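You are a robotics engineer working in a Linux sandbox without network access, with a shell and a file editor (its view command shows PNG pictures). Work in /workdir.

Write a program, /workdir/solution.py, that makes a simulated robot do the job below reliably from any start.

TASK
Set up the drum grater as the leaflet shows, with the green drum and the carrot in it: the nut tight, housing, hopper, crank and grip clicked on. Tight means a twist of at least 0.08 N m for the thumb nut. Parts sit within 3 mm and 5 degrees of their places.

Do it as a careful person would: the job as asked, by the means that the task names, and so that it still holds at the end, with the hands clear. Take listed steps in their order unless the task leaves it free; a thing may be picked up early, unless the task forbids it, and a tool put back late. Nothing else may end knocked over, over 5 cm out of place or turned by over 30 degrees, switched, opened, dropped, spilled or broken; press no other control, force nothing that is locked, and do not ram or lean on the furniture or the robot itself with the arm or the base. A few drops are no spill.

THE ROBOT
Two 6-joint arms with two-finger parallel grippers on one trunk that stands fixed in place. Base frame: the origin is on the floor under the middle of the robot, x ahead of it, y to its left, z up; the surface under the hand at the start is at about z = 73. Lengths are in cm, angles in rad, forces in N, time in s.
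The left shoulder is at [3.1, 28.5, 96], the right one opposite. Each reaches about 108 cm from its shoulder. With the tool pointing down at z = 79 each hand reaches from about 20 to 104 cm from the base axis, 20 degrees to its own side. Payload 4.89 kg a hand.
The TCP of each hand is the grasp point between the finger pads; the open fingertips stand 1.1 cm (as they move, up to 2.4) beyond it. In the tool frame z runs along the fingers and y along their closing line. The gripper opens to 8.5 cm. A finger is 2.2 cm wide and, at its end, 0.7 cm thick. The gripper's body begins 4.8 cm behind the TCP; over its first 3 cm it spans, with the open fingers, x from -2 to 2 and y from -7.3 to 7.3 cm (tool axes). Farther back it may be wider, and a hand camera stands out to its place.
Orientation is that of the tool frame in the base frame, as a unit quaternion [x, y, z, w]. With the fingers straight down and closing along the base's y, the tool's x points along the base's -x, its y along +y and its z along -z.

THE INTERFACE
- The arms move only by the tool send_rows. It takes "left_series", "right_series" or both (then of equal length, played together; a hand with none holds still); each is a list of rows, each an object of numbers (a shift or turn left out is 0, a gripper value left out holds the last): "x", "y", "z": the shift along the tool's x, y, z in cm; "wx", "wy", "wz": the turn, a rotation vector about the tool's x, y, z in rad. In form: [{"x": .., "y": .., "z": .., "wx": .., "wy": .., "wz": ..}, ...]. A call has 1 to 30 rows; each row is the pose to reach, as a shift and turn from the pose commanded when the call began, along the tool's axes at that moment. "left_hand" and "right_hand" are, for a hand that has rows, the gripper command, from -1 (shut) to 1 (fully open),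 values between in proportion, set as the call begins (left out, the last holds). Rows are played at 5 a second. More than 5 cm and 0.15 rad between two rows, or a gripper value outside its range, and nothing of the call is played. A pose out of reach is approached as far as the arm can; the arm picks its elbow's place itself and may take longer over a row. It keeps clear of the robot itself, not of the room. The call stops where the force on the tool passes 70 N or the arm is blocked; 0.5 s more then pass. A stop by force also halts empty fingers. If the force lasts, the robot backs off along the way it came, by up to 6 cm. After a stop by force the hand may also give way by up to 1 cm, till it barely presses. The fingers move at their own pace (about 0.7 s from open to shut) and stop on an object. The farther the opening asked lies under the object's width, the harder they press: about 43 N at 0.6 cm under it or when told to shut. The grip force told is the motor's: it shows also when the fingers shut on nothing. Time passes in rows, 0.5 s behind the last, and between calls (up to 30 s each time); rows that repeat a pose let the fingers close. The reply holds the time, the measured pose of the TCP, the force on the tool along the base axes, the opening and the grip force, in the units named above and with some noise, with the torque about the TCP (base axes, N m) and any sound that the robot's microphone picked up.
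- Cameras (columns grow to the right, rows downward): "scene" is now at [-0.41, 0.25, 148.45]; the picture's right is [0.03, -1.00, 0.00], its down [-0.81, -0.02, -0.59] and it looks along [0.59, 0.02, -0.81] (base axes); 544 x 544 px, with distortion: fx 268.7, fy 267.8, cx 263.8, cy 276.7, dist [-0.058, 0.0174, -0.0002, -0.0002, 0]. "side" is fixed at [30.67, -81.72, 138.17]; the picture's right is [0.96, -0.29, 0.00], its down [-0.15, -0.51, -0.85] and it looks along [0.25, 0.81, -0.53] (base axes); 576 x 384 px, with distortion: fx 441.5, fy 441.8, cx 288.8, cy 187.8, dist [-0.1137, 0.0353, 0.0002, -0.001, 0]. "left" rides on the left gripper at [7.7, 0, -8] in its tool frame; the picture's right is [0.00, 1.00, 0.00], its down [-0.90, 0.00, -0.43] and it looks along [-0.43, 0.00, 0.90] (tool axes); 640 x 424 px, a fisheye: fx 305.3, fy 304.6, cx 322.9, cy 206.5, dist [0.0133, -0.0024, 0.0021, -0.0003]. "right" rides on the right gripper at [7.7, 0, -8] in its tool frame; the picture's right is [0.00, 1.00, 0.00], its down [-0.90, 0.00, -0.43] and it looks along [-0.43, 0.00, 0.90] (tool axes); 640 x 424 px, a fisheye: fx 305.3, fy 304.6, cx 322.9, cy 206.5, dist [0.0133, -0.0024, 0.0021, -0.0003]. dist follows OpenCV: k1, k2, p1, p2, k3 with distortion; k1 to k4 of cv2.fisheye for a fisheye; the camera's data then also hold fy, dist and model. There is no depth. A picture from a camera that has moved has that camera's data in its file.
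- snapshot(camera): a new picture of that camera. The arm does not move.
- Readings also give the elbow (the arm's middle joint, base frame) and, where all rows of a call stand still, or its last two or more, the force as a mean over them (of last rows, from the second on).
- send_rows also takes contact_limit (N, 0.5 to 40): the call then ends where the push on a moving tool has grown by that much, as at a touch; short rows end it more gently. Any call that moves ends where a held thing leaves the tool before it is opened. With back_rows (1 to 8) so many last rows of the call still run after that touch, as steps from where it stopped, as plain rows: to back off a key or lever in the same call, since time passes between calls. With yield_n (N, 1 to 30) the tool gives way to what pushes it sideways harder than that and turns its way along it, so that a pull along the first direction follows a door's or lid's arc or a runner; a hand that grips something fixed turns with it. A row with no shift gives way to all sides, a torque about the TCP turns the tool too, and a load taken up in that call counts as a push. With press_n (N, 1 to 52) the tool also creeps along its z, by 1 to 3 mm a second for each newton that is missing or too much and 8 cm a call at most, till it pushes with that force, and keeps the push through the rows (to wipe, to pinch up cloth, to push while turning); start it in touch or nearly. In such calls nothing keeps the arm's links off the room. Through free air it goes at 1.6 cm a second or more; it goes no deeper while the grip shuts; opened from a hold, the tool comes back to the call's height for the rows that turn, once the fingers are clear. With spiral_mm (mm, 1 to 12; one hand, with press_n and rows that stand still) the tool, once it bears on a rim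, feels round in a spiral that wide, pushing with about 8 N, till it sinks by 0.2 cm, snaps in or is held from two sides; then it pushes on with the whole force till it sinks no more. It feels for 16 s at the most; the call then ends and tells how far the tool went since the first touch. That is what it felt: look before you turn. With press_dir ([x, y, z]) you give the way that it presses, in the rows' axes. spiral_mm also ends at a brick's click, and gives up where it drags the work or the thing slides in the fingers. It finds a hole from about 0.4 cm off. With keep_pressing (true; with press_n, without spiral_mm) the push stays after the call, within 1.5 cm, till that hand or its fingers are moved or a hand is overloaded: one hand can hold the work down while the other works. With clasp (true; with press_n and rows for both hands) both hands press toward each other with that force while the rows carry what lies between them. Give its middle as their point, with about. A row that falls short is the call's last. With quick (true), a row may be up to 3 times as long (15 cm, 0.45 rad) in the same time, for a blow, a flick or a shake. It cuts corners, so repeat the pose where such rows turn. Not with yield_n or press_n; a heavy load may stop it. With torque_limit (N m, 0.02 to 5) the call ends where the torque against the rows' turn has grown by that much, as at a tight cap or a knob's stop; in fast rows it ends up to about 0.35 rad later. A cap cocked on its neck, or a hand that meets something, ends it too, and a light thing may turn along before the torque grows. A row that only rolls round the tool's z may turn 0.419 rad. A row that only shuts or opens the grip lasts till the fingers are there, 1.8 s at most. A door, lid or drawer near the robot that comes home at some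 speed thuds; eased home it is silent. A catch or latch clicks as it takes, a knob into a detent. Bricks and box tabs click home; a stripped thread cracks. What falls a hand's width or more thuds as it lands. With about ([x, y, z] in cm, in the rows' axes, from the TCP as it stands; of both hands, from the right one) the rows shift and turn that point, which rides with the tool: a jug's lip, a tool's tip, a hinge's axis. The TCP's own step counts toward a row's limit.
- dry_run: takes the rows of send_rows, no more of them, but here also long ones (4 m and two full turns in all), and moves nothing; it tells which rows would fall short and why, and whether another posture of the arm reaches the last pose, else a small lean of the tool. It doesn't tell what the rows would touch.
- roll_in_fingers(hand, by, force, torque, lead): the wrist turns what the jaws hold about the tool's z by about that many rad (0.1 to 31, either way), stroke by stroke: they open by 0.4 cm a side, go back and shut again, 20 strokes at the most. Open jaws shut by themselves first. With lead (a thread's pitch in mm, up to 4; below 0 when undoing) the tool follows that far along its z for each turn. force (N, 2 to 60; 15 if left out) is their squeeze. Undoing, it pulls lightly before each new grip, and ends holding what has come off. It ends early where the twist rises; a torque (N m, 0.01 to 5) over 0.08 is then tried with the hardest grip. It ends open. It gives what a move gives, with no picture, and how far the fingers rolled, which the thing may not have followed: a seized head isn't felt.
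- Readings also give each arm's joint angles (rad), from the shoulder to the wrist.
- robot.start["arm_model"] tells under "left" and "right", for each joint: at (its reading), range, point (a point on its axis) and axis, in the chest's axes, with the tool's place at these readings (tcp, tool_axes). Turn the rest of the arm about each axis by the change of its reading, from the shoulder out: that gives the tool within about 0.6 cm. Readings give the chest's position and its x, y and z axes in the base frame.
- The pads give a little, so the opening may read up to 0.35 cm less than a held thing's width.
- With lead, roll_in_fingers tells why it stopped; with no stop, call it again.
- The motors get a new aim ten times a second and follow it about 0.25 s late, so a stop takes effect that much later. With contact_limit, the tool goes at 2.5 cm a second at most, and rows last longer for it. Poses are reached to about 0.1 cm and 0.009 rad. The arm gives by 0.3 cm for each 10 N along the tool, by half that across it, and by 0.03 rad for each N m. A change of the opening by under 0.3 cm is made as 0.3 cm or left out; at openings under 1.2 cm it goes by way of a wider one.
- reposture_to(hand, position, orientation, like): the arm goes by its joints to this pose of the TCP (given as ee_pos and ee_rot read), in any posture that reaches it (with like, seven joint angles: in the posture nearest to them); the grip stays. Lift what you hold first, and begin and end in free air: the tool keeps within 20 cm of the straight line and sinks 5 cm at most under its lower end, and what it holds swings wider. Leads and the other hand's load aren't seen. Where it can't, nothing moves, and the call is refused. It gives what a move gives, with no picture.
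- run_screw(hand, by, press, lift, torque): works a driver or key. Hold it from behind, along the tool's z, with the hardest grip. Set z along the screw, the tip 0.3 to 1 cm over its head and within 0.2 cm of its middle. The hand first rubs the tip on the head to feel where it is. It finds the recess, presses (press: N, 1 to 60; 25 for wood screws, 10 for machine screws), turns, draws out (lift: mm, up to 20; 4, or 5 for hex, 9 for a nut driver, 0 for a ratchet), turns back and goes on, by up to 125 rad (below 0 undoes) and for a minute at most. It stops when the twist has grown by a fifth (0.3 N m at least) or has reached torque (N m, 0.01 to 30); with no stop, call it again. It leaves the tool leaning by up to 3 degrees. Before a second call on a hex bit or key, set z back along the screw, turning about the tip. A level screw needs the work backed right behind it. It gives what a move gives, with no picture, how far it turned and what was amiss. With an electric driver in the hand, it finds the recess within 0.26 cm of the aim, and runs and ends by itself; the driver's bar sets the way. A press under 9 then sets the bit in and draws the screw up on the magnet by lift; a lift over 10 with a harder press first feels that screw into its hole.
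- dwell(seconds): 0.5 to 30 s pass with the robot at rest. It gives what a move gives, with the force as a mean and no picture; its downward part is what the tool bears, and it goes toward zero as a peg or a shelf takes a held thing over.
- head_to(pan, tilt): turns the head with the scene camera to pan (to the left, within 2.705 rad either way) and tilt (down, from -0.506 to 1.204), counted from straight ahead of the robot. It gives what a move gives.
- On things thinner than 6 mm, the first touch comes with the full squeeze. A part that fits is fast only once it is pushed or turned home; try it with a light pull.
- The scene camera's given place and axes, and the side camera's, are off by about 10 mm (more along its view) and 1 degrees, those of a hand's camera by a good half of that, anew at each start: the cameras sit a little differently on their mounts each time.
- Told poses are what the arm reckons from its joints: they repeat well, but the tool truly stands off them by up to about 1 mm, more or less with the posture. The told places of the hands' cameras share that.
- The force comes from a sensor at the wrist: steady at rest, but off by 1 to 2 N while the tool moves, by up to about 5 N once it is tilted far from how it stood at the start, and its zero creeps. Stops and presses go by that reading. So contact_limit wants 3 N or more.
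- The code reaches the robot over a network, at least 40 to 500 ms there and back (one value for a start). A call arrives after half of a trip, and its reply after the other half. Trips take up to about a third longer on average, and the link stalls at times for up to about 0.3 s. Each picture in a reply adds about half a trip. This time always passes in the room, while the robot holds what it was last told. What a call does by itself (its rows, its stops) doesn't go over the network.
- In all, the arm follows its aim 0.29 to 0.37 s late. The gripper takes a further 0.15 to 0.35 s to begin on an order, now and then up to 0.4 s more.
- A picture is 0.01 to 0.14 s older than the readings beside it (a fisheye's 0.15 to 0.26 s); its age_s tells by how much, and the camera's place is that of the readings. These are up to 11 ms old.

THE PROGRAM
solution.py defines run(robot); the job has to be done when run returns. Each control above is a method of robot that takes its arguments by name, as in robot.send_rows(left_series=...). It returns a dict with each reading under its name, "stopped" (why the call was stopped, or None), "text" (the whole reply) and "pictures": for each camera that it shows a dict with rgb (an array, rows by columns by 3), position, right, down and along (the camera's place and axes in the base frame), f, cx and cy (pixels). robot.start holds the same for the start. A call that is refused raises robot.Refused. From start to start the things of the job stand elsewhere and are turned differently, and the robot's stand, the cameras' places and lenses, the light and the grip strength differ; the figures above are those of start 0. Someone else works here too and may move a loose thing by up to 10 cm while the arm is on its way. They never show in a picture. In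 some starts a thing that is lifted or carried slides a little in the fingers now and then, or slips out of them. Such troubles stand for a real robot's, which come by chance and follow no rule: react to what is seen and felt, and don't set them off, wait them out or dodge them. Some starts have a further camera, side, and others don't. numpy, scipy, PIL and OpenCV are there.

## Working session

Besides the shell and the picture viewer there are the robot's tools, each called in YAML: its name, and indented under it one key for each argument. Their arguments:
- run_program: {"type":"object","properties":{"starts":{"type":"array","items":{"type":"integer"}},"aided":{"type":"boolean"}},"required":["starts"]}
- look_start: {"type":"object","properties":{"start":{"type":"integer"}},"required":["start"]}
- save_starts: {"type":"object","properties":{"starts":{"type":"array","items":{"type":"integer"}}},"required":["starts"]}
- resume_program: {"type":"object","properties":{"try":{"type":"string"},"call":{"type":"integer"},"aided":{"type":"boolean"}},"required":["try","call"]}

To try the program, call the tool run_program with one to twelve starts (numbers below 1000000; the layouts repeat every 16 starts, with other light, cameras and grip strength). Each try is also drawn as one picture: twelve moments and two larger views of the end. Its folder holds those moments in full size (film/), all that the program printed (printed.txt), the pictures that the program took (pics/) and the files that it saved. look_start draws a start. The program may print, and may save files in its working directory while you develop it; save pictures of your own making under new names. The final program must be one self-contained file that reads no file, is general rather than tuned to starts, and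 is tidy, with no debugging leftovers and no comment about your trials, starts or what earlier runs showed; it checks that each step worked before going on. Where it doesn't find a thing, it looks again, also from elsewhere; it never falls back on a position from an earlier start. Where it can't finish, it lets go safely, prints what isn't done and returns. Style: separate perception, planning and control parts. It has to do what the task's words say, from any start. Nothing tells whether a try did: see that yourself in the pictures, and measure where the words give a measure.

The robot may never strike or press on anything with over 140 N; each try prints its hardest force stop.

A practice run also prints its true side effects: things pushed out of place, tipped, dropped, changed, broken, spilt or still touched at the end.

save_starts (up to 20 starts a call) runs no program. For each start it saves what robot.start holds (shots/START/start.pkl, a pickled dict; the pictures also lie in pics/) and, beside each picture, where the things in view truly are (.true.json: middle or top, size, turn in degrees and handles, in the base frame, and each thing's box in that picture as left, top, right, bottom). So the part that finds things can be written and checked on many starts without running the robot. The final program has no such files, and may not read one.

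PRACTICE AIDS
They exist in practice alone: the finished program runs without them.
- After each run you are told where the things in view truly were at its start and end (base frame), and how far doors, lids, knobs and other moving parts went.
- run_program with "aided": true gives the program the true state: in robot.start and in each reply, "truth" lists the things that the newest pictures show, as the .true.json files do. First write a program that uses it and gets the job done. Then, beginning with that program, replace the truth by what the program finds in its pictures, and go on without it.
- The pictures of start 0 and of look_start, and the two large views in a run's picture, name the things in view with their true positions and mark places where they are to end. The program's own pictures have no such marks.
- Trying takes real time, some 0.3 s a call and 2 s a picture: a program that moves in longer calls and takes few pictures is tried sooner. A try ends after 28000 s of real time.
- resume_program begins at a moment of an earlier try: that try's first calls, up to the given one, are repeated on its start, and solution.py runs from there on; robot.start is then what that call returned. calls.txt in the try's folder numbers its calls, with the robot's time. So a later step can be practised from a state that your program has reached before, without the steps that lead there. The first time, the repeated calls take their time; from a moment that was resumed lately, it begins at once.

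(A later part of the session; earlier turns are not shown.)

```bash
cd /workdir; cat src/46_transfer.py src/50_find.py
```

```text
class Seat:
    """The place of a part: on which other part, where on it, and how it goes there.

    The part moves along its own z axis, in the given sense, and overlaps its base over the last 'lead' cm.
    It may need a push of some newtons to click, or be let go some cm above its place."""

    def __init__(self, base, at, lead, sense=-1, push=0, drop=0.0, hands=HANDS):
        self.base, self.at, self.lead, self.sense = base, at, lead, sense
        self.push, self.drop, self.hands = push, drop, hands

    def home(self, world):
        base = world.where(self.base)
        if self.base == 'drum':
            base = nearest_twin('drum', base, SEATS['drum'].home(world))
        return base @ self.at

    def release(self, world):
        """The pose at which the fingers let the part go."""
        return self.home(world) @ shift(0, 0, self.drop)

    def way(self, world):
        return self.sense * self.home(world)[:3, 2]

    def miss(self, world, T):
        """How far a pose is from home: short of it along the way, to the side, and in tilt."""
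        local = inverse(self.home(world)) @ T
        return -self.sense * local[2, 3], np.hypot(*local[:2, 3]), angle_between(local[:3, 2], Z)

    def begun(self, world, T):
        """Whether a part at this pose is at least partly in its seat."""
        if self.base not in world.fitted:
            return False
        short, aside, tilt = self.miss(world, T)
        return -0.8 < short < self.lead + self.drop and aside < 0.7 and tilt < 15 * DEG


SEATS = {   # in the leaflet's order
    'bowl': Seat('stand', shift(-7.48, 0, PLATE_TOP), 0.5),
    'housing': Seat('stand', HOUSING_ON_STAND, 1.95, push=32),
    'drum': Seat('housing', pose(axes(X, -Z), (-5.2, 0, 0)), 11.6, sense=1, hands=('left',)),
    'bush': Seat('drum', shift(0, 0, 8.85), 3.95, hands=('right',)),
    'crank': Seat('drum', shift(0, 0, 10.6), 2.2, push=26, hands=('right',)),
    'nut': Seat('drum', shift(0, 0, 11.8), 1.0, hands=('right',)),
    'grip': Seat('crank', shift(6.4, 0, 0.75), 2.05, push=22, hands=('right',)),
    'hopper': Seat('housing', shift(0, 0, 7.04), 1.2, push=28),
    'carrot': Seat('housing', shift(0, 0, 2.6), 2.7, drop=5.4),
    'pusher': Seat('housing', shift(0, 0, 6.18), 4.45),
}
BACK_OFF = 5.0    # how far the open hand stands back before and after a hold
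STANDOFF = 2.0    # how far a part stands before its base when it is lined up


class Hold:
    """A grasp at one place: the tool's pose there, and how wide the fingers may open."""

    def __init__(self, hand, grasp, tool, opening, part):
        self.hand, self.grasp, self.tool, self.opening, self.part = hand, grasp, tool, opening, part

    def moved_with(self, name, T):
        """The tool's pose for the same hold on the part at a slightly different pose."""
        return nearest_twin(name, T, self.part) @ inverse(self.part) @ self.tool


def tightness(room):
    """The cost of moving with so little clearance."""
    return np.interp(room, (0.05, 0.2, 0.6), (2.0, 0.6, 0))


class Site:
    """All holds of one hand on a part at one pose, by grasp and by twin, with their costs.

    A hold's clearance is checked only when a plan asks for that hold."""

    def __init__(self, space, name, T, way=-Z, travel=4.0, grasps=None, slacks=(2.2, 1.4, 0.9), upright=0.7):
        self.space, self.T, self.way, self.travel, self.slacks = space, T, way, travel, slacks
        self.grasps = grasps or grasps_of(name)
        self.tools = T @ twins(name) @ np.array([g.tool for g in self.grasps])[:, None]
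        q = space.arm.solve(self.tools)
        cost = strain(q) + 0.04 * np.abs(q - space.world.joints[space.hand]).sum(axis=1)
        self.cost = cost.reshape(self.tools.shape[:2]) + upright * (1 + self.tools[..., 2, 2])
        for tools, grasp, cost in zip(self.tools, self.grasps, self.cost):
            lowest = (tools[:, 2, :3] @ gripper_corners(round(grasp.width, 1)).T).min(axis=1) + tools[:, 2, 3]
            cost[np.isnan(cost) | (tools[:, 2, 2] > 0.12) | (lowest < space.world.level - BOARD_THICK)] = np.inf
        self.openings = np.full(self.cost.shape, np.nan)

    def check(self, g):
        """Checks the cheapest hold with a grasp; tells whether that had been done before."""
        if np.isnan(self.openings[g]).all():
            self.cost[g, self.space.fingers_blocked(self.tools[g], self.grasps[g].width)] = np.inf
        k = self.cost[g].argmin()
        if not np.isnan(self.openings[g, k]):
            return True
        if np.isinf(self.cost[g, k]):
            return False
        grasp, G = self.grasps[g], self.tools[g, k]
        drawn = [shift(-self.way * d) @ G for d in np.linspace(0, self.travel, 2 + int(self.travel / 3))]
        closed = self.space.along([drawn], grasp.width)[0][0]
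        options = [(np.inf, 0.0)]
        for slack in self.slacks if closed > 0.05 else ():
            room = self.space.along([[G @ shift(0, 0, -d) for d in (0, BACK_OFF / 2, BACK_OFF)]], grasp.opening(slack))[0][0]
            if room > 0.05:
                options.append((0.4 * (self.slacks[0] - slack) + tightness(min(room, closed)), grasp.opening(slack)))
            if room >= min(0.6, closed):
                break
        extra, self.openings[g, k] = min(options)
        self.cost[g, k] += extra
        return False

    def hold(self, g):
        k = self.cost[g].argmin()
        return Hold(self.space.hand, self.grasps[g], self.tools[g, k], self.openings[g, k], self.T)

    def holds(self):
        """(cost, hold) for the free holds, the cheapest first; of grasps that are much alike only the best."""
        extra = np.array([grasp.cost for grasp in self.grasps])
        while np.isfinite((self.cost.min(axis=1) + extra).min()):
            g = (self.cost.min(axis=1) + extra).argmin()
            if self.check(g):
                yield self.cost[g].min() + extra[g], self.hold(g)
                extra[[self.grasps[g].resembles(grasp) for grasp in self.grasps]] = np.inf

    def best(self):
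        """The cheapest free hold, or None."""
        return next(self.holds(), (np.inf, None))[1]


def seat_site(space, name, grasps=None, at=None):
    """The holds that bring a part into its seat, or that take it at a pose in which it is there already."""
    seat, world = SEATS[name], space.world
    T, travel = (seat.release(world), seat.lead + STANDOFF) if at is None else (at, 0.0)
    site = Site(space, name, T, seat.way(world), travel, grasps, (1.6, 1.0, 0.5), 0.2)
    if name == 'nut':   # the farther the hand can turn it, the better
        reach = np.isfinite(site.cost).mean(axis=1)
        site.cost += (np.array([2.0 * (g.tilt > 5) for g in site.grasps]) + 0.8 / (reach + 0.01) - 0.8)[:, None]
    if name == 'crank':   # it clicks on only under a push through its hub
        site.cost[[g.width < 1.5 for g in site.grasps]] = np.inf
    return site


def resting_poses(world, name, ups=None):
    """(cost, pose) for ways to set a part down, at the roomiest place on each third of the board."""
    shape, poses = SHAPES[name], []
    ups = ups or RESTS[name][:SAFE_RESTS.get(name, 3)]
    tree = cKDTree(np.concatenate([carry(T, thing.skin)[:, :2] for thing, T in world.things([name])]))
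    spots = board_points(world.board)
    room = np.minimum(np.minimum(tree.query(spots[:, :2])[0], 1 - world.off_board(spots)), 10)
    merit = room - 0.05 * np.hypot(spots[:, 0] - 55, spots[:, 1])
    spots = [spots[third[merit[third].argmax()]] for third in np.array_split(np.arange(len(spots)), 3)]
    for spot, (rank, up) in itertools.product(spots, enumerate(ups)):
        level = turn(swing(up, Z) if up[2] > -0.999 else X * np.pi)
        for a in np.arange(0, 2 * np.pi / (shape.folds if abs(up[2]) > 0.999 else 1), np.pi / 4):
            R = (turn(Z * a) @ level)[:3, :3]
            rise = -((shape.corners - shape.centre) @ R[2]).min()
            T = pose(R, spot + Z * rise - R @ shape.centre)
            outline = carry(T, shape.corners)
            if tree.query(outline[:, :2])[0].min() > 1.5 and world.off_board(outline).max() < -0.5:
                poses.append((0.6 * min(rank, 2), T))
    return poses


def resting_hold(space, name, grasp):
    """The best hold for setting down a part that is held with a grasp, if need be just as it hangs, or None."""
    level = [T for _, T in sorted(resting_poses(space.world, name), key=lambda rest: rest[0])]
    hanging = [shift(0, 0, 0.8) @ T for _, T in resting_poses(space.world, name, [-grasp.tool[:3, 2]])]
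    for T in level + hanging:
        hold = Site(space, name, T, grasps=[grasp]).best()
        if hold:
            return hold
    return None


def free_turn(space, tool, axis, centre, opening):
    """How far back and how far on the open hand can turn about an axis, as two angles."""
    ends = []
    for sense in (-1, 1):
        angles = sense * np.arange(0, 5.6, 0.1)
        q = space.arm.solve([shift(axis * 1.0) @ turn(axis * a, centre) @ tool for a in angles])
        fine = (np.abs(np.diff(q, axis=0)).max(axis=1) < 0.35) & (space.clearance(q[1:], opening) > 0.02) & (q[1:, 2] > 0.3)
        ends.append(angles[np.append(fine, False).argmin()])
    return max(ends[0], ends[1] - 5.6), ends[1]


SAFE_RESTS = {'bowl': 1, 'housing': 4, 'drum': 1, 'bush': 2, 'crank': 1, 'nut': 2}
SET_DOWN_COST, HANDOVER_COST = 3.0, 4.0


def plan_handover(world, name, giver, grasp):
    """How the other hand can take a part over for its seat: (cost, the giver's hold, the taker's hold), or None."""
    taker, opening = other(giver), grasp.opening(1.0)
    seating = seat_site(Space(world, taker, [name], making_way=True), name)
    wanted = [Grasp(hold.grasp.tool, hold.grasp.width, hold.grasp.tilt, cost) for cost, hold in itertools.islice(seating.holds(), 6)]
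    spot = carry(world.board, np.array([-4.0, -14.0, 24.0]))
    heading = (65 if giver == 'right' else -65) * DEG
    options = []
    for slant, roll in itertools.product((45, 75, 10), (0, 90, 180, 270)):
        tool = pose(axes(slanted(heading, slant * DEG), X), spot) @ turn(Z * roll * DEG)
        effort = strain(world.arms[giver].solve(tool))[0]
        if not wanted or not effort < 1.0:
            continue
        show = Hold(giver, grasp, tool, opening, tool @ inverse(grasp.tool))
        site = Site(Space(world.posed(show), taker, [name]), name, show.part, travel=0.0, grasps=wanted, slacks=(1.6, 1.0), upright=0.2)
        site.cost[site.tools[..., :3, 2] @ tool[:3, 2] > 0.35] = np.inf
        cost, take = next(site.holds(), (np.inf, None))
        if take:
            away = [[tool @ shift(0, 0, -d) for d in (0, BACK_OFF / 2, BACK_OFF)]]
            room = Space(world.posed(take), giver, [name]).along(away, opening)[0][0]
            if room > 0.2:
                options.append((cost + effort + tightness(room), show, take))
    return min(options, key=lambda option: option[0], default=None)


class Routes:
    """The ways in which a part can get from where it lies to its seat: directly, by setting it down, or from hand to hand.

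    A place is (cost of stopping there, {hand: site}). Costs start as hopeful guesses and are checked as routes use them."""

    def __init__(self, world, name):
        self.world, self.name = world, name
        self.spaces = {hand: Space(world, hand, [name], making_way=True) for hand in HANDS if not world.busy(hand)}
        self.grasp_costs = np.array([g.cost for g in grasps_of(name)])
        self.places = [self.place(0, world.poses[name]),
                       (0, {hand: seat_site(self.spaces[hand], name) for hand in SEATS[name].hands})]
        self.givers = [other(hand) for hand in SEATS[name].hands if other(hand) in self.spaces]
        self.handovers, self.handed_from = {}, {}

    def place(self, stop, T):
        return stop, {hand: Site(space, self.name, T) for hand, space in self.spaces.items()}

    def add_stops(self):
        self.places += [self.place(SET_DOWN_COST + extra, T) for extra, T in resting_poses(self.world, self.name)]

    def handover(self, giver, grasp):
        if (giver, grasp) not in self.handovers:
            self.handovers[giver, grasp] = plan_handover(self.world, self.name, giver, grasp) if len(self.handovers) < 16 else None
        return self.handovers[giver, grasp]

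    def check_handover(self, i):
        """Finds the hold by which to take the part from a place in order to hand it over."""
        options = [(np.inf, None)]
        for giver in self.givers:
            for cost, hold in itertools.islice(self.places[i][1][giver].holds(), 5):
                if self.handover(giver, hold.grasp):
                    options.append((cost + HANDOVER_COST + self.handover(giver, hold.grasp)[0], hold))
                    break
        self.handed_from[i] = min(options, key=lambda option: option[0])

    def cheapest(self):
        """The cheapest route's cost and its first move: the hold to take the part by, and where to leave it.

        That is a hold to set it down by, 'seat' or 'other hand'."""
        while True:
            costs = np.array([[sites[hand].cost.min(axis=1) if hand in sites else self.grasp_costs + np.inf for hand in HANDS]
                              for _, sites in self.places])
            takes = costs + self.grasp_costs
            moves = takes.reshape(len(costs), 1, -1) + costs.reshape(len(costs), -1)
            lengths = moves.min(axis=2) + [stop for stop, _ in self.places]
            handed = takes[:, [hand in self.givers for hand in HANDS]].min(axis=(1, 2), initial=np.inf) + HANDOVER_COST + 1
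            for i, (cost, _) in self.handed_from.items():
                handed[i] = cost
            by_hand = handed < lengths[:, 1]
            lengths[by_hand, 1] = handed[by_hand]
            totals, before = dijkstra(np.where(np.isfinite(lengths), lengths + 1e-6, 0), indices=0, return_predecessors=True)
            if not np.isfinite(totals[1]):
                return np.inf, None, None
            checked, to = True, 1
            while to:
                i = before[to]
                if to == 1 and by_hand[i]:
                    if i not in self.handed_from:
                        checked = False
                        self.check_handover(i)
                    move = self.handed_from[i][1], 'other hand'
                else:
                    hand, g = divmod(moves[i, to].argmin(), len(self.grasp_costs))
                    take, leave = (self.places[k][1][HANDS[hand]] for k in (i, to))
                    checked = all([take.check(g), leave.check(g), checked])
                    move = take.hold(g), 'seat' if to == 1 else leave.hold(g)
                to = i
            if checked:
                return totals[1], *move


def plan_transfer(world, name):
    """The cost of bringing a loose part to its seat, the hold to take it by, and where to leave it."""
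    routes = Routes(world, name)
    plan = routes.cheapest()
    if plan[0] > SET_DOWN_COST + 2 and any(site.best() for site in routes.places[0][1].values()):
        routes.add_stops()
        plan = routes.cheapest()
    return plan


LOOSE_PARTS = ('housing', 'bowl', 'drum', 'spare drum', 'hopper', 'pusher', 'carrot', 'crank', 'nut', 'grip', 'bush')
SURE, LIKELY = 0.55, 0.4   # qualities of a fit
UPRIGHT = stiffness(3.0, (0.002, 0.002, 1.0))


def ends_swapped(name, T):
    """The poses that a part may as well be said to have: either end of the carrot can be its top."""
    if name != 'carrot':
        return [T]
    return [P for P in (T, T @ turn(X * np.pi, SHAPES[name].centre)) if P[2, 2] > -0.5]


def plausible(world, name, T):
    """Whether a loose part could lie so: in its seat, or on the ground or its rack and not inside another thing."""
    if name in SEATS and SEATS[name].begun(world, T):
        return True
    shape = SHAPES[name]
    points = carry(T, shape.skin)
    heights = points[:, 2] - world.ground(points) - PLATE_TOP * (world.off_plate(points) < -0.3)
    if not -0.5 < np.percentile(heights, 1) < 0.6 + RESTING_ON.get(name, 0):
        return False
    centre = carry(T, shape.centre)
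    if 'leaflet' in world.poses:
        x, y, z = carry(inverse(world.poses['leaflet']), centre)
        if abs(x) < 21 and y > 0.58 * z - 1.2:
            return False
    for other_shape, where in world.things([name, 'pot', 'leaflet'] + world.racks()):
        local = carry(inverse(where), np.vstack([centre, (points[::7] + centre) / 2]))
        if np.linalg.norm(local[0] - other_shape.centre) < other_shape.radius + shape.radius:
            if np.mean(cKDTree(other_shape.skin).query(local)[0] < 0.45) > 0.25:
                return False
    return True


def work_spots(world, near=None, reach=0.0):
    """The middles of the tiles that cover the board and the table round it, or of those within reach of some points."""
    grid = itertools.product(np.arange(-57, 52, 6.0), np.arange(-30, 34, 6.0), (0,))
    spots = carry(world.board, np.array(list(grid), float))[:, :2]
    if near is None:
        return spots
    return spots[np.linalg.norm(spots[:, None] - np.array(near)[:, :2], axis=2).min(axis=1) < reach]


def locate(world, name, views, spots, tile=6.0, guesses=()):
    """The best (quality, pose) of a loose part around some spots."""
    shape = SHAPES[name]
    blockers = world.blockers(name)

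    def levels(spot):
        return world.levels(spot, tile / 2 + 0.7 * shape.radius)

    def ranked(poses):
        results = [(fit, ends_swapped(name, T)[0]) for fit, T in settle(name, poses, views, blockers)]
        return [(fit, T) for fit, T in results if plausible(world, name, T)]

    rough = candidates(name, views, spots, tile, levels, count=10)
    found = ranked([*guesses, *rough])
    if not found or found[0][0] < SURE + 0.07:
        places = [carry(T, shape.centre)[:2] for T in [T for _, T in found[:2]] + rough[:4]]
        places = [p for i, p in enumerate(places) if all(np.linalg.norm(p - q) > 2 for q in places[:i])]
        found += ranked(candidates(name, views, places, 5.0, levels, anyhow=True, count=10))
    return max(found, key=lambda r: r[0], default=(0.0, None))


def locate_stand(views, level):
    """The best (quality, pose) of the stand, in views from cameras whose mounts are not yet known."""
    shape, results = SHAPES['stand'], []
    spots = list(itertools.product(range(36, 100, 12), range(-48, 49, 12)))
    for T in candidates('stand', views, spots, 12, lambda spot: [level], count=8):
        T = refine(shape, T, views, ROUGH, UPRIGHT, calibrate=True)
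        results.append((quality(shape, T, views), T))
        for view in views:
            view.mount.error = np.eye(4)
    return max(results, key=lambda r: r[0], default=(0.0, None))


def locate_leaflet(world, views):
    shape = SHAPES['leaflet']
    guesses = [world.board @ shift(x, y, -BOARD_THICK) @ turn(Z * a * DEG)
               for x in (-29, -24, -19) for y in (17, 20, 23, 26) for a in (-4, 4)]
    views = [v for v in views if v.shows(v.project(guesses[10][:3, 3] + np.outer(np.arange(-20, 21, 5), world.board[:3, 0]))).sum() > 4]
    fits = [refine(shape, T, views[:5], (12, 9, 6, 4, 3, 2, 1.5, 1), stiffness((9, 9, 0.1), (0.005, 0.005, 1))) for T in guesses]
    return max(((quality(shape, T, views), T) for T in fits), key=lambda r: r[0])


def measure_lying(world, name, T, views):
    """The exact pose of a loose part. One that is seen to stand about upright is taken to stand level."""
    shape = SHAPES[name]
    blockers = in_the_way(world.blockers(name), views, carry(T, shape.centre), shape.radius)
    T = refine(shape, T, views, FINE, LOOSE, blockers)
    up = T[:3, 2] * np.sign(T[2, 2])
    if angle_between(up, Z) < 4 * DEG:
        T = refine(shape, turn(swing(up, Z), carry(T, shape.centre)) @ T, views, FINE[2:], UPRIGHT, blockers)
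    return T


def rack_under(world, name):
    """The pose of the rack that a drum or the crank lies on."""
    T = world.poses[name]
    return pose(axes(Z, T[:3, 0] if name == 'crank' else np.cross(T[:3, 2], Z)), [*T[:2, 3], world.level])
```

```bash
cd /workdir; cat src/60_control.py src/70_survey.py
```

```text
# ---------------------------------------------------------------- control

class Setback(Exception):
    """Something went otherwise than planned; the step may be tried again."""


GIVE = 0.03   # how far in cm an arm gives for each newton


class Body:
    """Drives the arms and keeps the world's record of them up to date."""

    def __init__(self, robot, world):
        self.robot, self.world = robot, world
        self.mounts = {hand: Mount() for hand in HANDS}
        self.reading = dict(robot.start)
        self.zeros = {hand: np.zeros((2, 3)) for hand in HANDS}
        self.sounds = ''
        self.popped = False   # whether a clip was heard to come undone
        self.note(robot.start)

    def note(self, reply):
        self.reading.update(reply)
        heard = str(reply.get('heard') or '')
        self.sounds += heard
        self.popped = self.popped or 'pop' in heard
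        for hand in HANDS:
            self.world.joints[hand] = np.array(self.reading[hand + '_joint angles'])[[0, 1, 3, 4, 5, 6]]
            self.world.gaps[hand] = float(self.reading[hand + '_finger_gap'])
            self.world.tools[hand] = pose(Rotation.from_quat(self.reading[hand + '_ee_rot']).as_matrix(),
                                          self.reading[hand + '_ee_pos'])
        return reply

    def tool(self, hand):
        return self.world.tools[hand]

    def wrench(self, hand):
        """The force on a tool and the torque about its TCP, counted from the last taring."""
        return np.array([self.reading[hand + '_force'], self.reading[hand + '_wrist_torque']], float) - self.zeros[hand]

    def zero(self, hand):
        """Takes what a hand felt last for no load."""
        self.zeros[hand] += self.wrench(hand)

    def tare(self, *hands):
        """Rests to learn what the hands feel without a load, and begins to listen anew."""
        self.play_together({hand: [self.tool(hand)] * 3 for hand in hands})
        self.sounds = ''
        for hand in hands:
            self.zero(hand)

    def twist(self, hand, axis, point):
        """The torque in N m that a hand feels about an axis through a point."""
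        force, torque = self.wrench(hand)
        return float((torque + np.cross(self.tool(hand)[:3, 3] - point, force) / 100) @ axis)

    def play_together(self, series, **options):
        """Sends each hand's tool poses as rows; gives the reason if the robot stopped."""
        for first in range(0, max(map(len, series.values())), 30):
            for hand, poses in series.items():
                steps = inverse(self.tool(hand)) @ poses[first:first + 30]
                options[hand + '_series'] = [dict(zip(('x', 'y', 'z', 'wx', 'wy', 'wz'), map(float, [*T[:3, 3], *rotation_vector(T)])))
                                             for T in steps]
            try:
                reply = self.note(self.robot.send_rows(**options))
            except self.robot.Refused as refusal:
                raise Setback(f'a move was refused: {refusal}') from refusal
            if reply['stopped']:
                return reply['stopped']
        return None

    def play(self, hand, poses, opening=None, **options):
        if opening is not None:
            options[hand + '_hand'] = float(np.clip(2 * opening / WIDEST - 1, -1, 1))
        return self.play_together({hand: poses}, **options)

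    def line(self, hand, goal, pace=3.0, about=(0, 0, 0), **options):
        """Moves a point of the tool straight to where it is at the goal, by so many cm a row."""
        here = self.tool(hand)
        about = np.asarray(about, float)
        step = offset(here, goal, about)
        distance, angle = apart(here, goal)
        count = max(1, int(np.ceil(max(distance / pace, angle / min(0.13, 0.06 * pace)))))
        return self.play(hand, [shift(k * step[:3]) @ turn(k * step[3:], carry(here, about)) @ here
                                for k in np.minimum(1, np.arange(1, count + 2) / count)], **options)

    def rest(self, hand, rows=1, opening=None):
        """Stands still, for the fingers to move or for a steady force reading."""
        return self.play(hand, [self.tool(hand)] * rows, opening)

    def travel(self, hand, goal, opening=None, without=()):
        """Takes the tool, and what it holds, to a pose by a free path."""
        world, arm = self.world, self.world.arms[hand]
        start, end = world.joints[hand], arm.solve(goal)[0]
        if np.isnan(end).any():
            raise Setback('out of reach')
        gap = max(world.gaps[hand], opening or 0)
        path = plan_path(Space(world, hand, without), start, end, gap, world.held[hand])
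        if path is None:
            raise Setback('no free path')
        q = np.concatenate([joint_line(arm, a, b) for a, b in zip([start] + path, path)] + [[end]])
        stopped = self.play(hand, arm.forward(q)[0], opening)
        if stopped:
            raise Setback(stopped)
        distance, angle = apart(self.tool(hand), goal)
        if distance > 0.25 or angle > 0.012:
            self.line(hand, goal)
            distance, angle = apart(self.tool(hand), goal)
        if distance > 1.0 or angle > 0.06:
            raise Setback('the arm fell short')

    def park(self, hand):
        """Takes an empty hand to its own side, out of the other's way."""
        if not self.world.busy(hand) and apart(self.tool(hand), PARKED[hand])[0] > 2:
            self.travel(hand, PARKED[hand])

    def pressing(self, hand, way, force):
        """The options of a call in which a hand keeps pushing along a direction."""
        return dict(press_n=force, press_dir=[float(c) for c in way @ self.tool(hand)[:3, :3]])

    def eased(self, hand, way):
        """The tool's pose, shifted so that it gives way to the force across a direction."""
        force = self.wrench(hand)[0]
        return shift(np.clip(GIVE * (force - way * (force @ way)), -0.2, 0.2)) @ self.tool(hand)

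    def press(self, hand, way, force, rows=5, **options):
        """Pushes along a direction with a set force."""
        return self.play(hand, [self.tool(hand)] * rows, **self.pressing(hand, way, force), **options)

    def is_fast(self, hand, way):
        """Tries with a light pull whether the held part stays where it was put along a way, and leaves it in touch."""
        fast = self.line(hand, shift(-0.6 * way) @ self.tool(hand), 0.07, contact_limit=4)
        if not fast:
            self.line(hand, shift(0.7 * way) @ self.tool(hand), 0.15, contact_limit=4)
        self.press(hand, way, 1, 4)
        return bool(fast) and 'left the tool' not in fast

    def clasp(self, force, rows=5):
        """Presses both hands toward each other."""
        return self.play_together({hand: [self.tool(hand)] * rows for hand in HANDS}, press_n=force, clasp=True)

    def picture(self, hand):
        view = View(self.robot.snapshot(camera=hand)['pictures'][hand], self.mounts[hand], round(self.world.gaps[hand], 1))
        if self.world.board is not None:
            view.balance(board_points(self.world.board))
        return view


PLAY = {   # how far a fitted part may be off its seat: along its axes, and about them
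    'housing': (0.05, 0.004),
    'drum': ((0.06, 0.06, 0.04), (0.01, 0.01, 0.1)),
    'crank': ((0.04, 0.04, 0.08), (0.008, 0.008, 0.2)),
}


class Scout:
    """Moves the cameras and tells the world what they find."""

    def __init__(self, body):
        self.body, self.world = body, body.world
        self.views = []
        self.last_seen = {}   # by name, near which point a part got lost
        self.vain_searches = 0
        self.gripped = {}   # by hand, how its part lay in the fingers when they shut or when it last slid

    def look(self, hand, point, distance, heading, slant, without=()):
        """A picture of a point from about this side and this far, or None if the camera cannot get there."""
        world = self.world
        wishes = sorted(itertools.product((0, 12, -12, 25, -25, 45, -45, 70, -70), (0, 8, -8, 16, 26), (0, 3, 7, 12), (0, 40, -40, 90, -90)),
                        key=lambda w: abs(w[0]) / 25 + abs(w[1]) / 10 + w[2] / 4 + abs(w[3]) / 50)
        tools = np.array([camera_at(point, slanted(heading + h * DEG, slant + s * DEG), distance + d, r * DEG) for h, s, d, r in wishes])
        q = world.arms[hand].solve(tools)
        space = Space(world, hand, without)
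        usable = [i for i in np.nonzero(strain(q) < 0.9)[0][:250]]
        tries = 0
        for i in usable:
            if tries < 4 and space.clearance(q[i], world.gaps[hand], world.held[hand])[0] > 1.5:
                tries += 1
                try:
                    self.body.travel(hand, tools[i], without=without)
                except Setback as setback:
                    if str(setback) != 'no free path':
                        raise
                    continue
                return self.body.picture(hand)
        return None

    def heading_from(self, hand, point):
        arm = self.world.arms[hand]
        x, y, _ = point - arm.base * arm.mirror
        return np.arctan2(y, x)

    def find_stand(self):
        """Finds the stand from afar."""
        body, world = self.body, self.world
        for hand in HANDS:
            body.park(hand)
        views = []
        for x, y in ((62, 10), (75, 22), (50, 25), (68, -5)):
            for hand, side in zip(HANDS, (1, -1)):
                point = np.array([x, y * side, world.level])
                views += filter(None, [self.look(hand, point, 40, -0.8 * side, 28 * DEG)])
            fit, T = locate_stand(views, world.level)
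            if fit > (0.65 if len(views) <= 2 else SURE):
                break
        else:
            raise Setback('the stand is not to be seen')
        world.board = world.poses['stand'] = T
        for view in views:
            view.balance(board_points(world.board))
        self.views = views

    def survey(self):
        """Pictures of the whole work place, and close ones of the stand, which set the cameras' mounts right."""
        body, world = self.body, self.world
        world.poses['pot'] = world.stand @ shift(48, 29, -BOARD_THICK)
        world.poses['leaflet'] = world.stand @ shift(-25, 16, -BOARD_THICK)
        ahead = np.arctan2(world.stand[1, 1], world.stand[0, 1])
        close = []
        for hand, side in zip(HANDS, (-1, 1)):
            body.park(other(hand))
            for x, y in ((31, -13), (31, 10), (10, 12), (10, -14)):
                point = carry(world.stand, np.array([x * side - 2.0, y, 0]))
                heading = (ahead + self.heading_from(hand, point)) / 2
                self.views += filter(None, [self.look(hand, point, 27, heading, 20 * DEG)])
            point = carry(world.stand, np.array([-3.0, 0, 3]))
            for around, slant, distance in ((-45, 35, 20), (15, 12, 21), (75, 42, 19)):
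                close += filter(None, [self.look(hand, point, distance, ahead + side * around * DEG, slant * DEG)])
        self.views += close
        stand = refine(SHAPES['stand'], world.stand, self.views[:2] + close, ROUGH, UPRIGHT, calibrate=True)
        world.board = world.poses['stand'] = refine(SHAPES['stand'], stand, self.views, FINE, UPRIGHT, calibrate=True)
        world.level = world.board[2, 3]

    def take_stock(self):
        """Finds the leaflet and all loose parts."""
        world = self.world
        fit, T = locate_leaflet(world, self.views)
        if fit > LIKELY:
            world.poses['leaflet'] = T
        for name in LOOSE_PARTS:
            fit, T = locate(world, name, self.views, work_spots(world))
            if fit > LIKELY:
                world.poses[name] = T
                if name in RESTING_ON:
                    world.poses[name.split()[-1] + ' rack:' + name] = rack_under(world, name)

    def lose(self, name):
        """Notes that a part is not where it was thought to be."""
        self.last_seen[name] = carry(self.world.poses.pop(name), SHAPES[name].centre)

    def hunt(self, name):
        """Searches for a part in new pictures: near where it was last, then everywhere."""
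        world, seat = self.world, SEATS[name]
        rounds = [[carry(world.board, np.array([x, y, 0.0])) for x in xs for y in ys]
                  for xs, ys in (((-33, -12, 8, 29), (-13, 11)), ((-45, -22, -2, 18, 38), (-20, 16)))]
        if name in self.last_seen:
            rounds.insert(0, [self.last_seen[name] + np.array([x, y, 0]) for x, y in ((-5, 6), (-5, -6), (6, 0))])
        in_seat = [shift(-seat.way(world) * d) @ seat.home(world) for d in np.linspace(0, seat.lead + seat.drop, 4)]
        for n, points in enumerate(rounds if self.vain_searches < 2 else []):
            views = []
            for point in points:
                hand = self.free_hand(point)
                point = np.array([*point[:2], world.level])
                views += filter(None, [self.look(hand, point, 27, self.heading_from(hand, point) + 0.5 * (n % 2), 15 * DEG)])
            fit, T = locate(world, name, views, work_spots(world, points, 20), guesses=in_seat)
            if fit > SURE or fit > LIKELY and (n or self.vain_searches):
                world.poses[name] = T
                return
        self.vain_searches += 1
        raise Setback(f'the {name} is not to be seen')

    def free_hand(self, point):
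        """The free hand nearest to a point; the other one makes way."""
        hand = min((h for h in HANDS if not self.world.busy(h)), key=lambda h: point[1] * self.world.arms[h].mirror[1])
        self.body.park(other(hand))
        return hand

    def examine(self, hand, name):
        """Measures a loose part from nearby; gives the pictures."""
        world, shape = self.world, SHAPES[name]
        T = world.poses[name]
        middle = carry(T, shape.centre)
        heading = self.heading_from(hand, middle)
        self.body.park(other(hand))
        views = [self.look(hand, middle, 15 + 0.6 * shape.radius, heading + side * 50 * DEG, 32 * DEG) for side in (-1, 1)]
        views = [view for view in views if view]
        fit, found = locate(world, name, views, [middle[:2]], 3.0, [T, T @ turn(X * np.pi, shape.centre)])
        if fit < LIKELY:
            self.lose(name)
            raise Setback(f'the {name} was moved')
        found = min(ends_swapped(name, found), key=lambda P: angle_between(P[:3, 2], T[:3, 2]))
        world.poses[name] = measure_lying(world, name, found, views)
        return views

    def review(self, name, views):
        """Looks whether the loose parts round one of them are still in their places; tells whether any was moved."""
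        world, moved = self.world, False
        for neighbour in LOOSE_PARTS:
            T = world.poses.get(neighbour)
            if T is None or neighbour == name or neighbour in world.fitted or apart(T, world.poses[name])[0] > 20:
                continue
            if best_views(views, T[:3, 3], 1) and settle(neighbour, [T], views, world.blockers(neighbour))[0][0] < 0.3:
                fit, found = locate(world, neighbour, views, work_spots(world, [T[:3, 3]], 14))
                if fit > SURE:
                    world.poses[neighbour], moved = found, True
        return moved

    def confirm(self, name, views):
        """Checks by the last of some views that a loose part is still in its place, and measures it by all."""
        world, shape = self.world, SHAPES[name]
        T = world.poses[name]
        blockers = in_the_way(world.blockers(name), views, carry(T, shape.centre), shape.radius)
        seen = refine(shape, T, views[-1:], FINE, stiffness(0.1, 0.02), blockers)
        if quality(shape, seen, views[-1:], blockers) < 0.3 or not alike(name, T, seen, 0.35, 8 * DEG):
            raise Setback(f'the {name} was moved')
        world.poses[name] = measure_lying(world, name, T, views)

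    def measure_held(self, hand, views):
        """Measures how the part lies in the fingers, and follows it if it has slid; gives the quality of the fit."""
        world = self.world
        name, tool = world.held[hand][0], self.body.tool(hand)
        shape, expected = SHAPES[name], tool @ self.gripped[hand]
        blockers = in_the_way(world.blockers(name), views, tool[:3, 3], shape.radius)
        pivot = carry(inverse(expected), carry(tool, Z * 1.5))
        sight = axes(carry(tool, Z * 1.5) - views[0].camera[:3, 3], tool[:3, 0])

        def fitted(start, shifts, turns):
            T = refine(shape, start, views, COARSE, stiffness(shifts, turns, sight), blockers, expected, pivot=pivot)
            return quality(shape, T, views, blockers), T

        fit, T = fitted(expected, (0.08, 0.05, 0.025 * len(views)), (0.008, 0.015, 0.012))
        if fit < 0.55 or not alike(name, expected, T, 0.15, 3 * DEG):
            slides = [shift(x, 0, z) @ turn(Y * a * DEG, Z * 1.5) for x, z, a in (
                (0, 0, 0), (0.6, 0, 0), (-0.6, 0, 0), (0, 0.6, 0), (0, -0.6, 0), (0, 0, 10), (0, 0, -10), (0, 0, 22), (0, 0, -22))]
            best = max((fitted(tool @ slide @ self.gripped[hand], (0.4, 0.05, 0.4), (0.04, 0.3, 0.04)) for slide in slides),
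                       key=lambda result: result[0])
            if best[0] > fit + 0.08:
                fit, T = best
                self.gripped[hand] = inverse(tool) @ T
        world.held[hand] = name, inverse(tool) @ T
        return fit

    def measure_stand(self, views):
        """Measures the stand anew, which a push may have shifted; gives the quality of the fit."""
        world = self.world
        shape = SHAPES['stand with housing' if 'housing' in world.fitted else 'stand']
        blockers = in_the_way(world.blockers('stand', 'housing') if 'housing' in world.fitted else world.blockers('stand'),
                              views, carry(world.stand, shape.centre), shape.radius)
        T = refine(shape, world.stand, views, COARSE, stiffness((0.15, 0.15, 0.08), (0.001, 0.001, 0.008)), blockers)
        world.move('stand', T)
        return quality(shape, T, views, blockers)

    def measure_fitted(self, name, views, shifts, turns):
        """Measures a part that lies within some spreads of its seat, however rolled; gives the quality of the fit."""
        world, shape = self.world, SHAPES[name]
        T, expected = world.poses[name], SEATS[name].home(world)
        if name in ('drum', 'crank') or shape.folds > 1:
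            expected = expected @ turn(Z * roll_to(expected, T))
        blockers = in_the_way(world.blockers(name), views, carry(T, shape.centre), shape.radius)
        T = refine(shape, T, views, COARSE, stiffness(shifts, turns, T[:3, :3]), blockers, expected,
                   pivot=shape.centre * Z)
        fit = quality(shape, T, views, blockers)
        if fit > 0.2:
            world.move(name, T)
        return fit

    def measure_base(self, name, views):
        """Measures the parts that lead from the stand to a part's seat."""
        base = SEATS[name].base
        if base == 'stand':
            self.measure_stand(views)
        else:
            self.measure_base(base, views)
            self.measure_fitted(base, views, *PLAY[base])

    def look_at_seat(self, name):
        """Pictures that show how far a part is in its seat."""
        world = self.world
        home = SEATS[name].home(world)
        middle = carry(home, Z * 6.0 if name == 'drum' else SHAPES[name].centre)
        ahead = np.arctan2(world.stand[1, 1], world.stand[0, 1])
        hand = 'left' if name == 'bowl' else 'right'
        self.body.park(other(hand))
        sides = ((0, 0),) if name == 'carrot' else ((-10, 45), (-70, 45)) if name == 'bowl' else ((10, 55), (70, 55))
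        views = [self.look(hand, middle, 17, ahead + around * DEG, slant * DEG) for around, slant in sides]
        return [view for view in views if view]

    def seated(self, name, views):
        """Whether the views show a part in its seat."""
        world = self.world
        self.measure_base(name, views)
        fit = self.measure_fitted(name, views, 0.3, (0.05, 0.05, 0.1))
        short, aside, tilt = SEATS[name].miss(world, world.poses[name])
        if fit < 0.2:
            self.lose(name)
        loose = 2.0 if name in ('carrot', 'pusher') else 1.0
        return fit > 0.3 and np.hypot(short, aside) < 0.35 * loose and tilt < 6 * DEG * loose
```

```bash
cd /workdir; cat src/80_work.py
```

```text
class Handler:
    """Takes loose parts up and sets them down."""

    def __init__(self, body, scout):
        self.body, self.scout, self.world = body, scout, body.world
        self.grasps = {}

    def grip(self, name, hold, tool):
        """Goes in from where the hand stands back, shuts the fingers and checks that they stop at the part's width."""
        body, hand = self.body, hold.hand
        body.line(hand, tool @ shift(0, 0, 1 - BACK_OFF))
        blocked = body.line(hand, tool, 0.5, contact_limit=8)
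        if not blocked:
            body.rest(hand, 2, opening=0)
        if blocked or abs(self.world.gaps[hand] - hold.grasp.width) > 0.45:
            self.open_and_back_off(hand, hold.opening)
            raise Setback(f'the fingers missed the {name}')

    def take(self, name, hold, T):
        """Takes hold of a part at a pose. The pads centre it between them and set it square to them."""
        world, hand = self.world, hold.hand
        self.grip(name, hold, hold.moved_with(name, T))
        planned = inverse(hold.grasp.tool)
        off = nearest_twin(name, inverse(self.body.tool(hand)) @ T, planned) @ hold.grasp.tool
        self.scout.gripped[hand] = shift(off[0, 3], 0, off[2, 3]) @ turn(Y * rotation_vector(off)[1]) @ planned
        self.grasps[hand] = hold.grasp
        world.poses.pop(name, None)
        world.held = {hand: (name, self.scout.gripped[hand]), other(hand): None}

    def pick(self, name, hold, views):
        body, world, hand = self.body, self.world, hold.hand
        body.park(other(hand))
        body.travel(hand, hold.tool @ shift(0, 0, -BACK_OFF), hold.opening)
        self.scout.confirm(name, views + [body.picture(hand)])
        self.take(name, hold, world.poses[name])
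        if body.line(hand, shift(0, 0, 4) @ body.tool(hand), 1.5):
            raise Setback(f'the {name} could not be lifted')
        self.check_hold(hand, [body.picture(hand)])

    def hand_over(self, giver):
        """Passes the held part to the other hand, which takes it as its seat needs it."""
        body, world, taker = self.body, self.world, other(giver)
        name = world.held[giver][0]
        plan = taker in SEATS[name].hands and plan_handover(world, name, giver, self.present_grasp(giver))
        if not plan:
            raise Setback(f'the {name} cannot reach its seat as it is held')
        _, show, take = plan
        body.park(taker)
        body.travel(giver, show.tool)
        body.travel(taker, take.tool @ shift(0, 0, -BACK_OFF), take.opening)
        self.check_hold(giver, [body.picture(giver), body.picture(taker)])
        if not alike(name, show.part, world.where(name), 0.45, 8 * DEG):
            raise Setback(f'the {name} has slid in the fingers')
        self.take(name, take, world.where(name))
        self.open_and_back_off(giver, show.opening)
        self.check_hold(taker, [body.picture(taker), body.picture(giver)])

    def has_lost(self, hand):
        return self.world.gaps[hand] < self.grasps[hand].width - max(0.25, 0.3 * self.grasps[hand].width)

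    def check_hold(self, hand, views):
        if self.has_lost(hand) or self.scout.measure_held(hand, views) < 0.2:
            raise Setback(f'the {self.world.held[hand][0]} has slipped')

    def present_grasp(self, hand):
        """The planned grasp or, if the part has slid, the one that the hand has now."""
        (name, lies), planned = self.world.held[hand], self.grasps[hand]
        if alike(name, lies, inverse(planned.tool), 0.25, 4 * DEG):
            return planned
        lies = nearest_twin(name, lies, inverse(planned.tool))
        return Grasp(inverse(lies), planned.width, angle_between(lies[:3, 2], -Z) / DEG, planned.cost)

    def open_and_back_off(self, hand, opening):
        self.body.rest(hand, 2, opening)
        self.body.line(hand, self.body.tool(hand) @ shift(0, 0, -BACK_OFF), 1.5)

    def let_go(self, hand, opening):
        world = self.world
        name = world.held[hand][0]
        world.poses[name], world.held[hand] = world.where(name), None
        self.open_and_back_off(hand, opening)

    def note_loss(self, hand):
        """Opens a hand that its part has slipped from, and leaves the part to be searched for."""
        name = self.world.held[hand][0]
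        self.let_go(hand, self.grasps[hand].opening(1.0))
        self.scout.lose(name)

    def tool_for(self, hand, T, like):
        """The tool's pose that puts the held part at a pose, turned as nearly as can be like another."""
        name, lies = self.world.held[hand]
        return nearest_twin(name, T, like @ lies) @ inverse(lies)

    def set_down(self, hold):
        body, hand = self.body, hold.hand
        body.travel(hand, shift(0, 0, 4) @ hold.tool)
        self.scout.measure_held(hand, [body.picture(hand)])
        tool = self.tool_for(hand, hold.part, hold.tool)
        if not body.line(hand, shift(0, 0, 0.8) @ tool, 0.5, contact_limit=6):
            body.line(hand, shift(0, 0, -0.6) @ tool, 0.1, contact_limit=4)
        self.let_go(hand, hold.opening)

    def put_aside(self, hand):
        """Sets the held part down at a free place."""
        name = self.world.held[hand][0]
        self.body.park(other(hand))
        hold = resting_hold(Space(self.world, hand), name, self.present_grasp(hand))
        if not hold:
            raise Setback(f'there is no place to set the {name} down')
        self.set_down(hold)

    def plan(self, name):
        """How to take a loose part and where to leave it; the left hand lets the drum go if the right one needs help."""
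        world, plans = self.world, []
        for T in ends_swapped(name, world.poses[name]):
            world.poses[name] = T
            plans.append((*plan_transfer(world, name), T))
        cost, take, leave, world.poses[name] = min(plans, key=lambda plan: plan[0])
        if world.steadying and cost > 9:
            self.release_drum()
            return self.plan(name)
        return take, leave

    def fetch(self, name):
        """Gets a loose part into a hand, held so that it can go to its seat."""
        world = self.world
        for _ in range(4):
            take, leave = self.plan(name)
            planned = world.poses[name]
            views = self.scout.examine(take.hand if take else self.scout.free_hand(planned[:3, 3]), name)
            if self.scout.review(name, views) or not take or not alike(name, planned, world.poses[name], 0.4, 5 * DEG):
                take, leave = self.plan(name)
            if not take:
                raise Setback(f'there is no way to take the {name}')
            self.pick(name, take, views)
            if leave == 'other hand':
                self.hand_over(take.hand)
            if leave in ('seat', 'other hand'):
                return
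            self.set_down(leave)
        raise Setback(f'the {name} cannot be held as its seat needs it')

    def seat_hold(self, hand):
        """The hold with which a hand can bring its part to the seat, or None."""
        name = self.world.held[hand][0]
        if hand not in SEATS[name].hands:
            return None
        return seat_site(Space(self.world, hand, making_way=True), name, [self.present_grasp(hand)]).best()

    def retake(self, name):
        """Takes hold of a part that is partly in its seat; gives the hold."""
        world, seat = self.world, SEATS[name]
        for hand in seat.hands:
            hold = seat_site(Space(world, hand, [name], making_way=True), name, at=world.poses[name]).best()
            if hold:
                self.body.park(other(hand))
                self.body.travel(hand, hold.tool @ shift(0, 0, -BACK_OFF), hold.opening)
                return hold
        raise Setback(f'there is no way to take the {name} in its seat')

    def release_drum(self):
        if self.world.steadying:
            self.world.steadying = False
            self.open_and_back_off('left', 7.5)

    def steady_drum(self):
        """Holds the drum in the housing by its flange, and pushes it home."""
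        if not self.world.steadying:
            hold = self.retake('drum')
            self.grip('drum', hold, hold.tool)
            self.world.steadying = True
            self.scout.measure_base('crank', self.scout.look_at_seat('bush'))
        self.body.press('left', SEATS['drum'].way(self.world), 4, 4)


THREAD_PITCH = 0.125
FREE_RUN = 26.0   # how far in rad a nut that has just caught can be spun on without meeting the crank
TIGHT = 0.2       # the twist in N m to which it is done up


class Screwing:
    """The strokes of a hand that holds the nut at the shaft."""

    def __init__(self, body, hold):
        world, seat = body.world, SEATS['nut']
        self.body, self.hand, self.opening = body, hold.hand, hold.opening
        self.axis, self.centre, self.nominal = seat.way(world), seat.home(world)[:3, 3], body.tool(hold.hand)
        self.first, self.last = free_turn(Space(world, self.hand), self.nominal, self.axis, self.centre, self.opening)

    @property
    def angle(self):
        middle = (self.first + self.last) / 2
        return middle + rotation_vector(self.body.tool(self.hand) @ inverse(turn(self.axis * middle) @ self.nominal)) @ self.axis

    def swing_to(self, goal, step, **options):
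        """Turns the hand to an angle, going forward with the thread; gives the reason if it was stopped."""
        begun = self.angle
        angles = np.linspace(begun, goal, 2 + int(abs(goal - begun) / step))[1:]
        depths = ((self.body.tool(self.hand) - self.nominal)[:3, 3] @ self.axis
                  + THREAD_PITCH / (2 * np.pi) * np.maximum(angles - begun, 0))
        return self.body.play(self.hand, [shift(self.axis * d) @ turn(self.axis * a, self.centre) @ self.nominal
                                          for a, d in zip(angles, depths)], **options)

    def catch(self):
        """Presses the nut on the thread while turning it; tells whether it then holds against a light pull."""
        body, hand = self.body, self.hand
        for _ in range(2):
            self.swing_to(max(self.first, self.last - 4.0), 0.14)
            self.swing_to(self.last, 0.14, **body.pressing(hand, self.axis, 5))
            body.press(hand, self.axis, 1, 4)
            if body.is_fast(hand, self.axis):
                return True
        return False

    def new_grip(self):
        self.body.rest(self.hand, 1, self.opening)
        self.swing_to(self.first, 0.4, quick=True)
        self.body.rest(self.hand, 3, 0)
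        self.body.zero(self.hand)

    def twist(self):
        """The steady twist against turning on."""
        self.body.rest(self.hand, 4)
        return -self.body.twist(self.hand, self.axis, self.centre)

    def snug(self):
        """Turns on in small steps; tells whether the twist rose to a tight one."""
        for _ in range(8):
            self.swing_to(self.angle + 0.04, 0.02)
            if self.twist() > TIGHT:
                return True
        return False

    def tighten(self, free_run, has_lost):
        """Turns the nut on, quickly while it is sure to run free; tells whether it came to take a tight twist."""
        turned = 0.0
        while turned < 2.5 * FREE_RUN:
            if self.angle > self.last - 0.15:
                self.new_grip()
                if has_lost(self.hand):
                    return False
            begun = self.angle
            if turned + self.last - begun < free_run:
                stopped = self.swing_to(self.last, 0.4, quick=True, torque_limit=1.5 * TIGHT)
            else:
                stopped = self.swing_to(self.last, 0.14, torque_limit=TIGHT)
            if stopped and self.snug():
                return True
            turned += max(self.angle - begun, 0.5) + 8 * bool(stopped)
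        return False


class Fitter:
    """Puts parts in their seats."""

    def __init__(self, body, scout, handler):
        self.body, self.scout, self.handler, self.world = body, scout, handler, body.world

    def short_of(self, name):
        """How far the held part still is from where it is to be let go."""
        return SEATS[name].miss(self.world, self.world.where(name))[0] - SEATS[name].drop

    def line_up(self, hand, name):
        """Brings the held part before its seat, measuring both; gives the hold at the seat."""
        body, world, scout, handler, seat = self.body, self.world, self.scout, self.handler, SEATS[name]
        hold = handler.seat_hold(hand)
        if not hold:
            raise Setback(f'the {name} cannot reach its seat as it is held')

        def before_seat(distance):
            return shift(-seat.way(world) * (seat.lead + distance)) @ handler.tool_for(hand, seat.release(world), hold.tool)

        body.park(other(hand))
        body.travel(hand, before_seat(STANDOFF + 3))
        views = [body.picture(hand)]
        handler.check_hold(hand, views)
        scout.measure_base(name, views)
        body.line(hand, before_seat(STANDOFF), 1.5)
        now = [body.picture(hand)]
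        if name == 'drum':
            mouth = carry(world.poses['housing'], -5.0 * X)
            now += filter(None, [scout.look('right', mouth, 22, np.arctan2(world.stand[1, 1], world.stand[0, 1]) + 0.5, 55 * DEG)])
        handler.check_hold(hand, now)
        scout.measure_base(name, views + now)
        body.park(other(hand))
        body.line(hand, before_seat(0.3), 1.0)
        return hold

    def advance(self, hand, name, beyond):
        """Moves the held part toward a little beyond its place, until it touches."""
        seat, body = SEATS[name], self.body
        distance = self.short_of(name) + beyond
        for stretch, pace in ((distance - 2.5, 0.35), (min(distance, 2.5), 0.15)):
            if stretch > 0 and body.line(hand, shift(seat.way(self.world) * stretch) @ body.tool(hand), pace, contact_limit=5):
                return

    def wiggle(self, hand, way, radius):
        """Pushes lightly while giving way sideways, going round a small circle and rocking about the way."""
        body = self.body
        middle, across = body.eased(hand, way), axes(way, Z + 0.1 * X)[:, :2]
        centre = self.world.where(self.world.held[hand][0])[:3, 3]
        phases = np.linspace(0, 2 * np.pi, 10) if radius else []
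        poses = [shift(radius * across @ [np.cos(a), np.sin(a)]) @ turn(way * 0.25 * radius * np.sin(2 * a), centre) @ middle
                 for a in phases]
        body.play(hand, poses + [middle] * 4, **body.pressing(hand, way, 7))

    def slide_in(self, hand, name):
        """Slides the held part into its seat, feeling round where it is held up; tells whether it got there."""
        seat, way = SEATS[name], SEATS[name].way(self.world)
        slack = 0.4 if seat.push or name == 'pusher' else 0.2
        self.advance(hand, name, 0 if seat.drop else 0.3)
        radii = [0, 0.08, 0.15]
        while radii and self.short_of(name) > slack and not seat.drop and not self.handler.has_lost(hand):
            before, radius = self.short_of(name), radii.pop(0)
            if radius and before > seat.lead - 0.5:
                self.body.press(hand, way, 7, 3, spiral_mm=4)
                radii = []
            else:
                self.wiggle(hand, way, radius)
            if slack < self.short_of(name) < before - 0.4:
                self.advance(hand, name, 0.3)
                radii = [0, 0.08, 0.15]
        return self.short_of(name) < slack + 0.25 and not self.handler.has_lost(hand)

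    def click(self, hand, name):
        """Pushes the held part until it clicks; tells whether it is fast. The crank is pushed against the left hand."""
        body, seat = self.body, SEATS[name]

        def push(force, rows):
            body.clasp(force, rows) if name == 'crank' else body.press(hand, seat.way(self.world), force, rows)

        def clicked():   # a clip that has popped open may click shut again
            return body.sounds.count('snap') > body.sounds.count('pop')

        for share in (1.0, 1.35):
            if not clicked():
                push(share * seat.push, 7)
        push(1.5, 6)
        return clicked() or body.is_fast(hand, seat.way(self.world))

    def screw_on(self, hold, begun):
        """Screws the held nut on, which may be on the thread already; tells whether it got tight."""
        if not begun:
            self.advance(hold.hand, 'nut', -0.5)
        screwing = Screwing(self.body, hold)
        if not begun and not screwing.catch():
            self.withdraw(hold.hand, 'nut')
            raise Setback('the nut did not catch the thread')
        return screwing.tighten(0 if begun else FREE_RUN - 4, self.handler.has_lost)

    def refit_housing(self):
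        """Presses the housing on again after its clip has come undone."""
        body, handler = self.body, self.handler
        handler.release_drum()
        name = 'hopper' if 'hopper' in self.world.fitted else 'housing'
        hold = handler.retake(name)
        handler.grip(name, hold, hold.tool)
        body.tare(hold.hand)
        body.popped = not self.click(hold.hand, 'housing')
        handler.open_and_back_off(hold.hand, hold.opening)
        if body.popped:
            raise Setback('the housing has come undone')

    def withdraw(self, hand, name):
        seat = SEATS[name]
        distance = seat.lead + STANDOFF - self.short_of(name)
        if distance > 0:
            self.body.line(hand, shift(-seat.way(self.world) * distance) @ self.body.tool(hand), 0.4, contact_limit=12)

    def fit(self, name):
        """One attempt at one of the leaflet's steps."""
        body, world, scout, handler, seat = self.body, self.world, self.scout, self.handler, SEATS[name]
        backed = seat.base in ('drum', 'crank')
        if not backed:
            handler.release_drum()
        if not world.holder(name) and name not in world.poses:
            scout.hunt(name)
        begun = not world.holder(name) and seat.begun(world, world.poses[name])
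        if not world.holder(name) and not begun:
            handler.fetch(name)
        if not begun and not handler.seat_hold(world.holder(name)):
            handler.hand_over(world.holder(name))
        if backed:
            handler.steady_drum()
        if begun:
            hold = handler.retake(name)
            handler.take(name, hold, world.poses[name])
        else:
            hold = self.line_up(world.holder(name), name)
        hand = hold.hand
        body.tare(*(HANDS if backed else [hand]))
        if name == 'nut':
            done = self.screw_on(hold, begun)
        else:
            if not self.slide_in(hand, name):
                self.withdraw(hand, name)
                raise Setback(f'the {name} did not go into its seat')
            if name == 'grip':
                handler.release_drum()
            done = not seat.push or self.click(hand, name)
        body.popped = body.popped and name != 'housing'
        if name == 'drum':
            world.poses[name], world.held[hand], world.steadying = world.where(name), None, True
        else:
            handler.let_go(hand, hold.opening)
        if seat.drop:
            world.poses[name] = seat.home(world)
        if not scout.seated(name, scout.look_at_seat(name)) or not done:
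            raise Setback(f'the {name} is not home')
        world.fitted.append(name)
```

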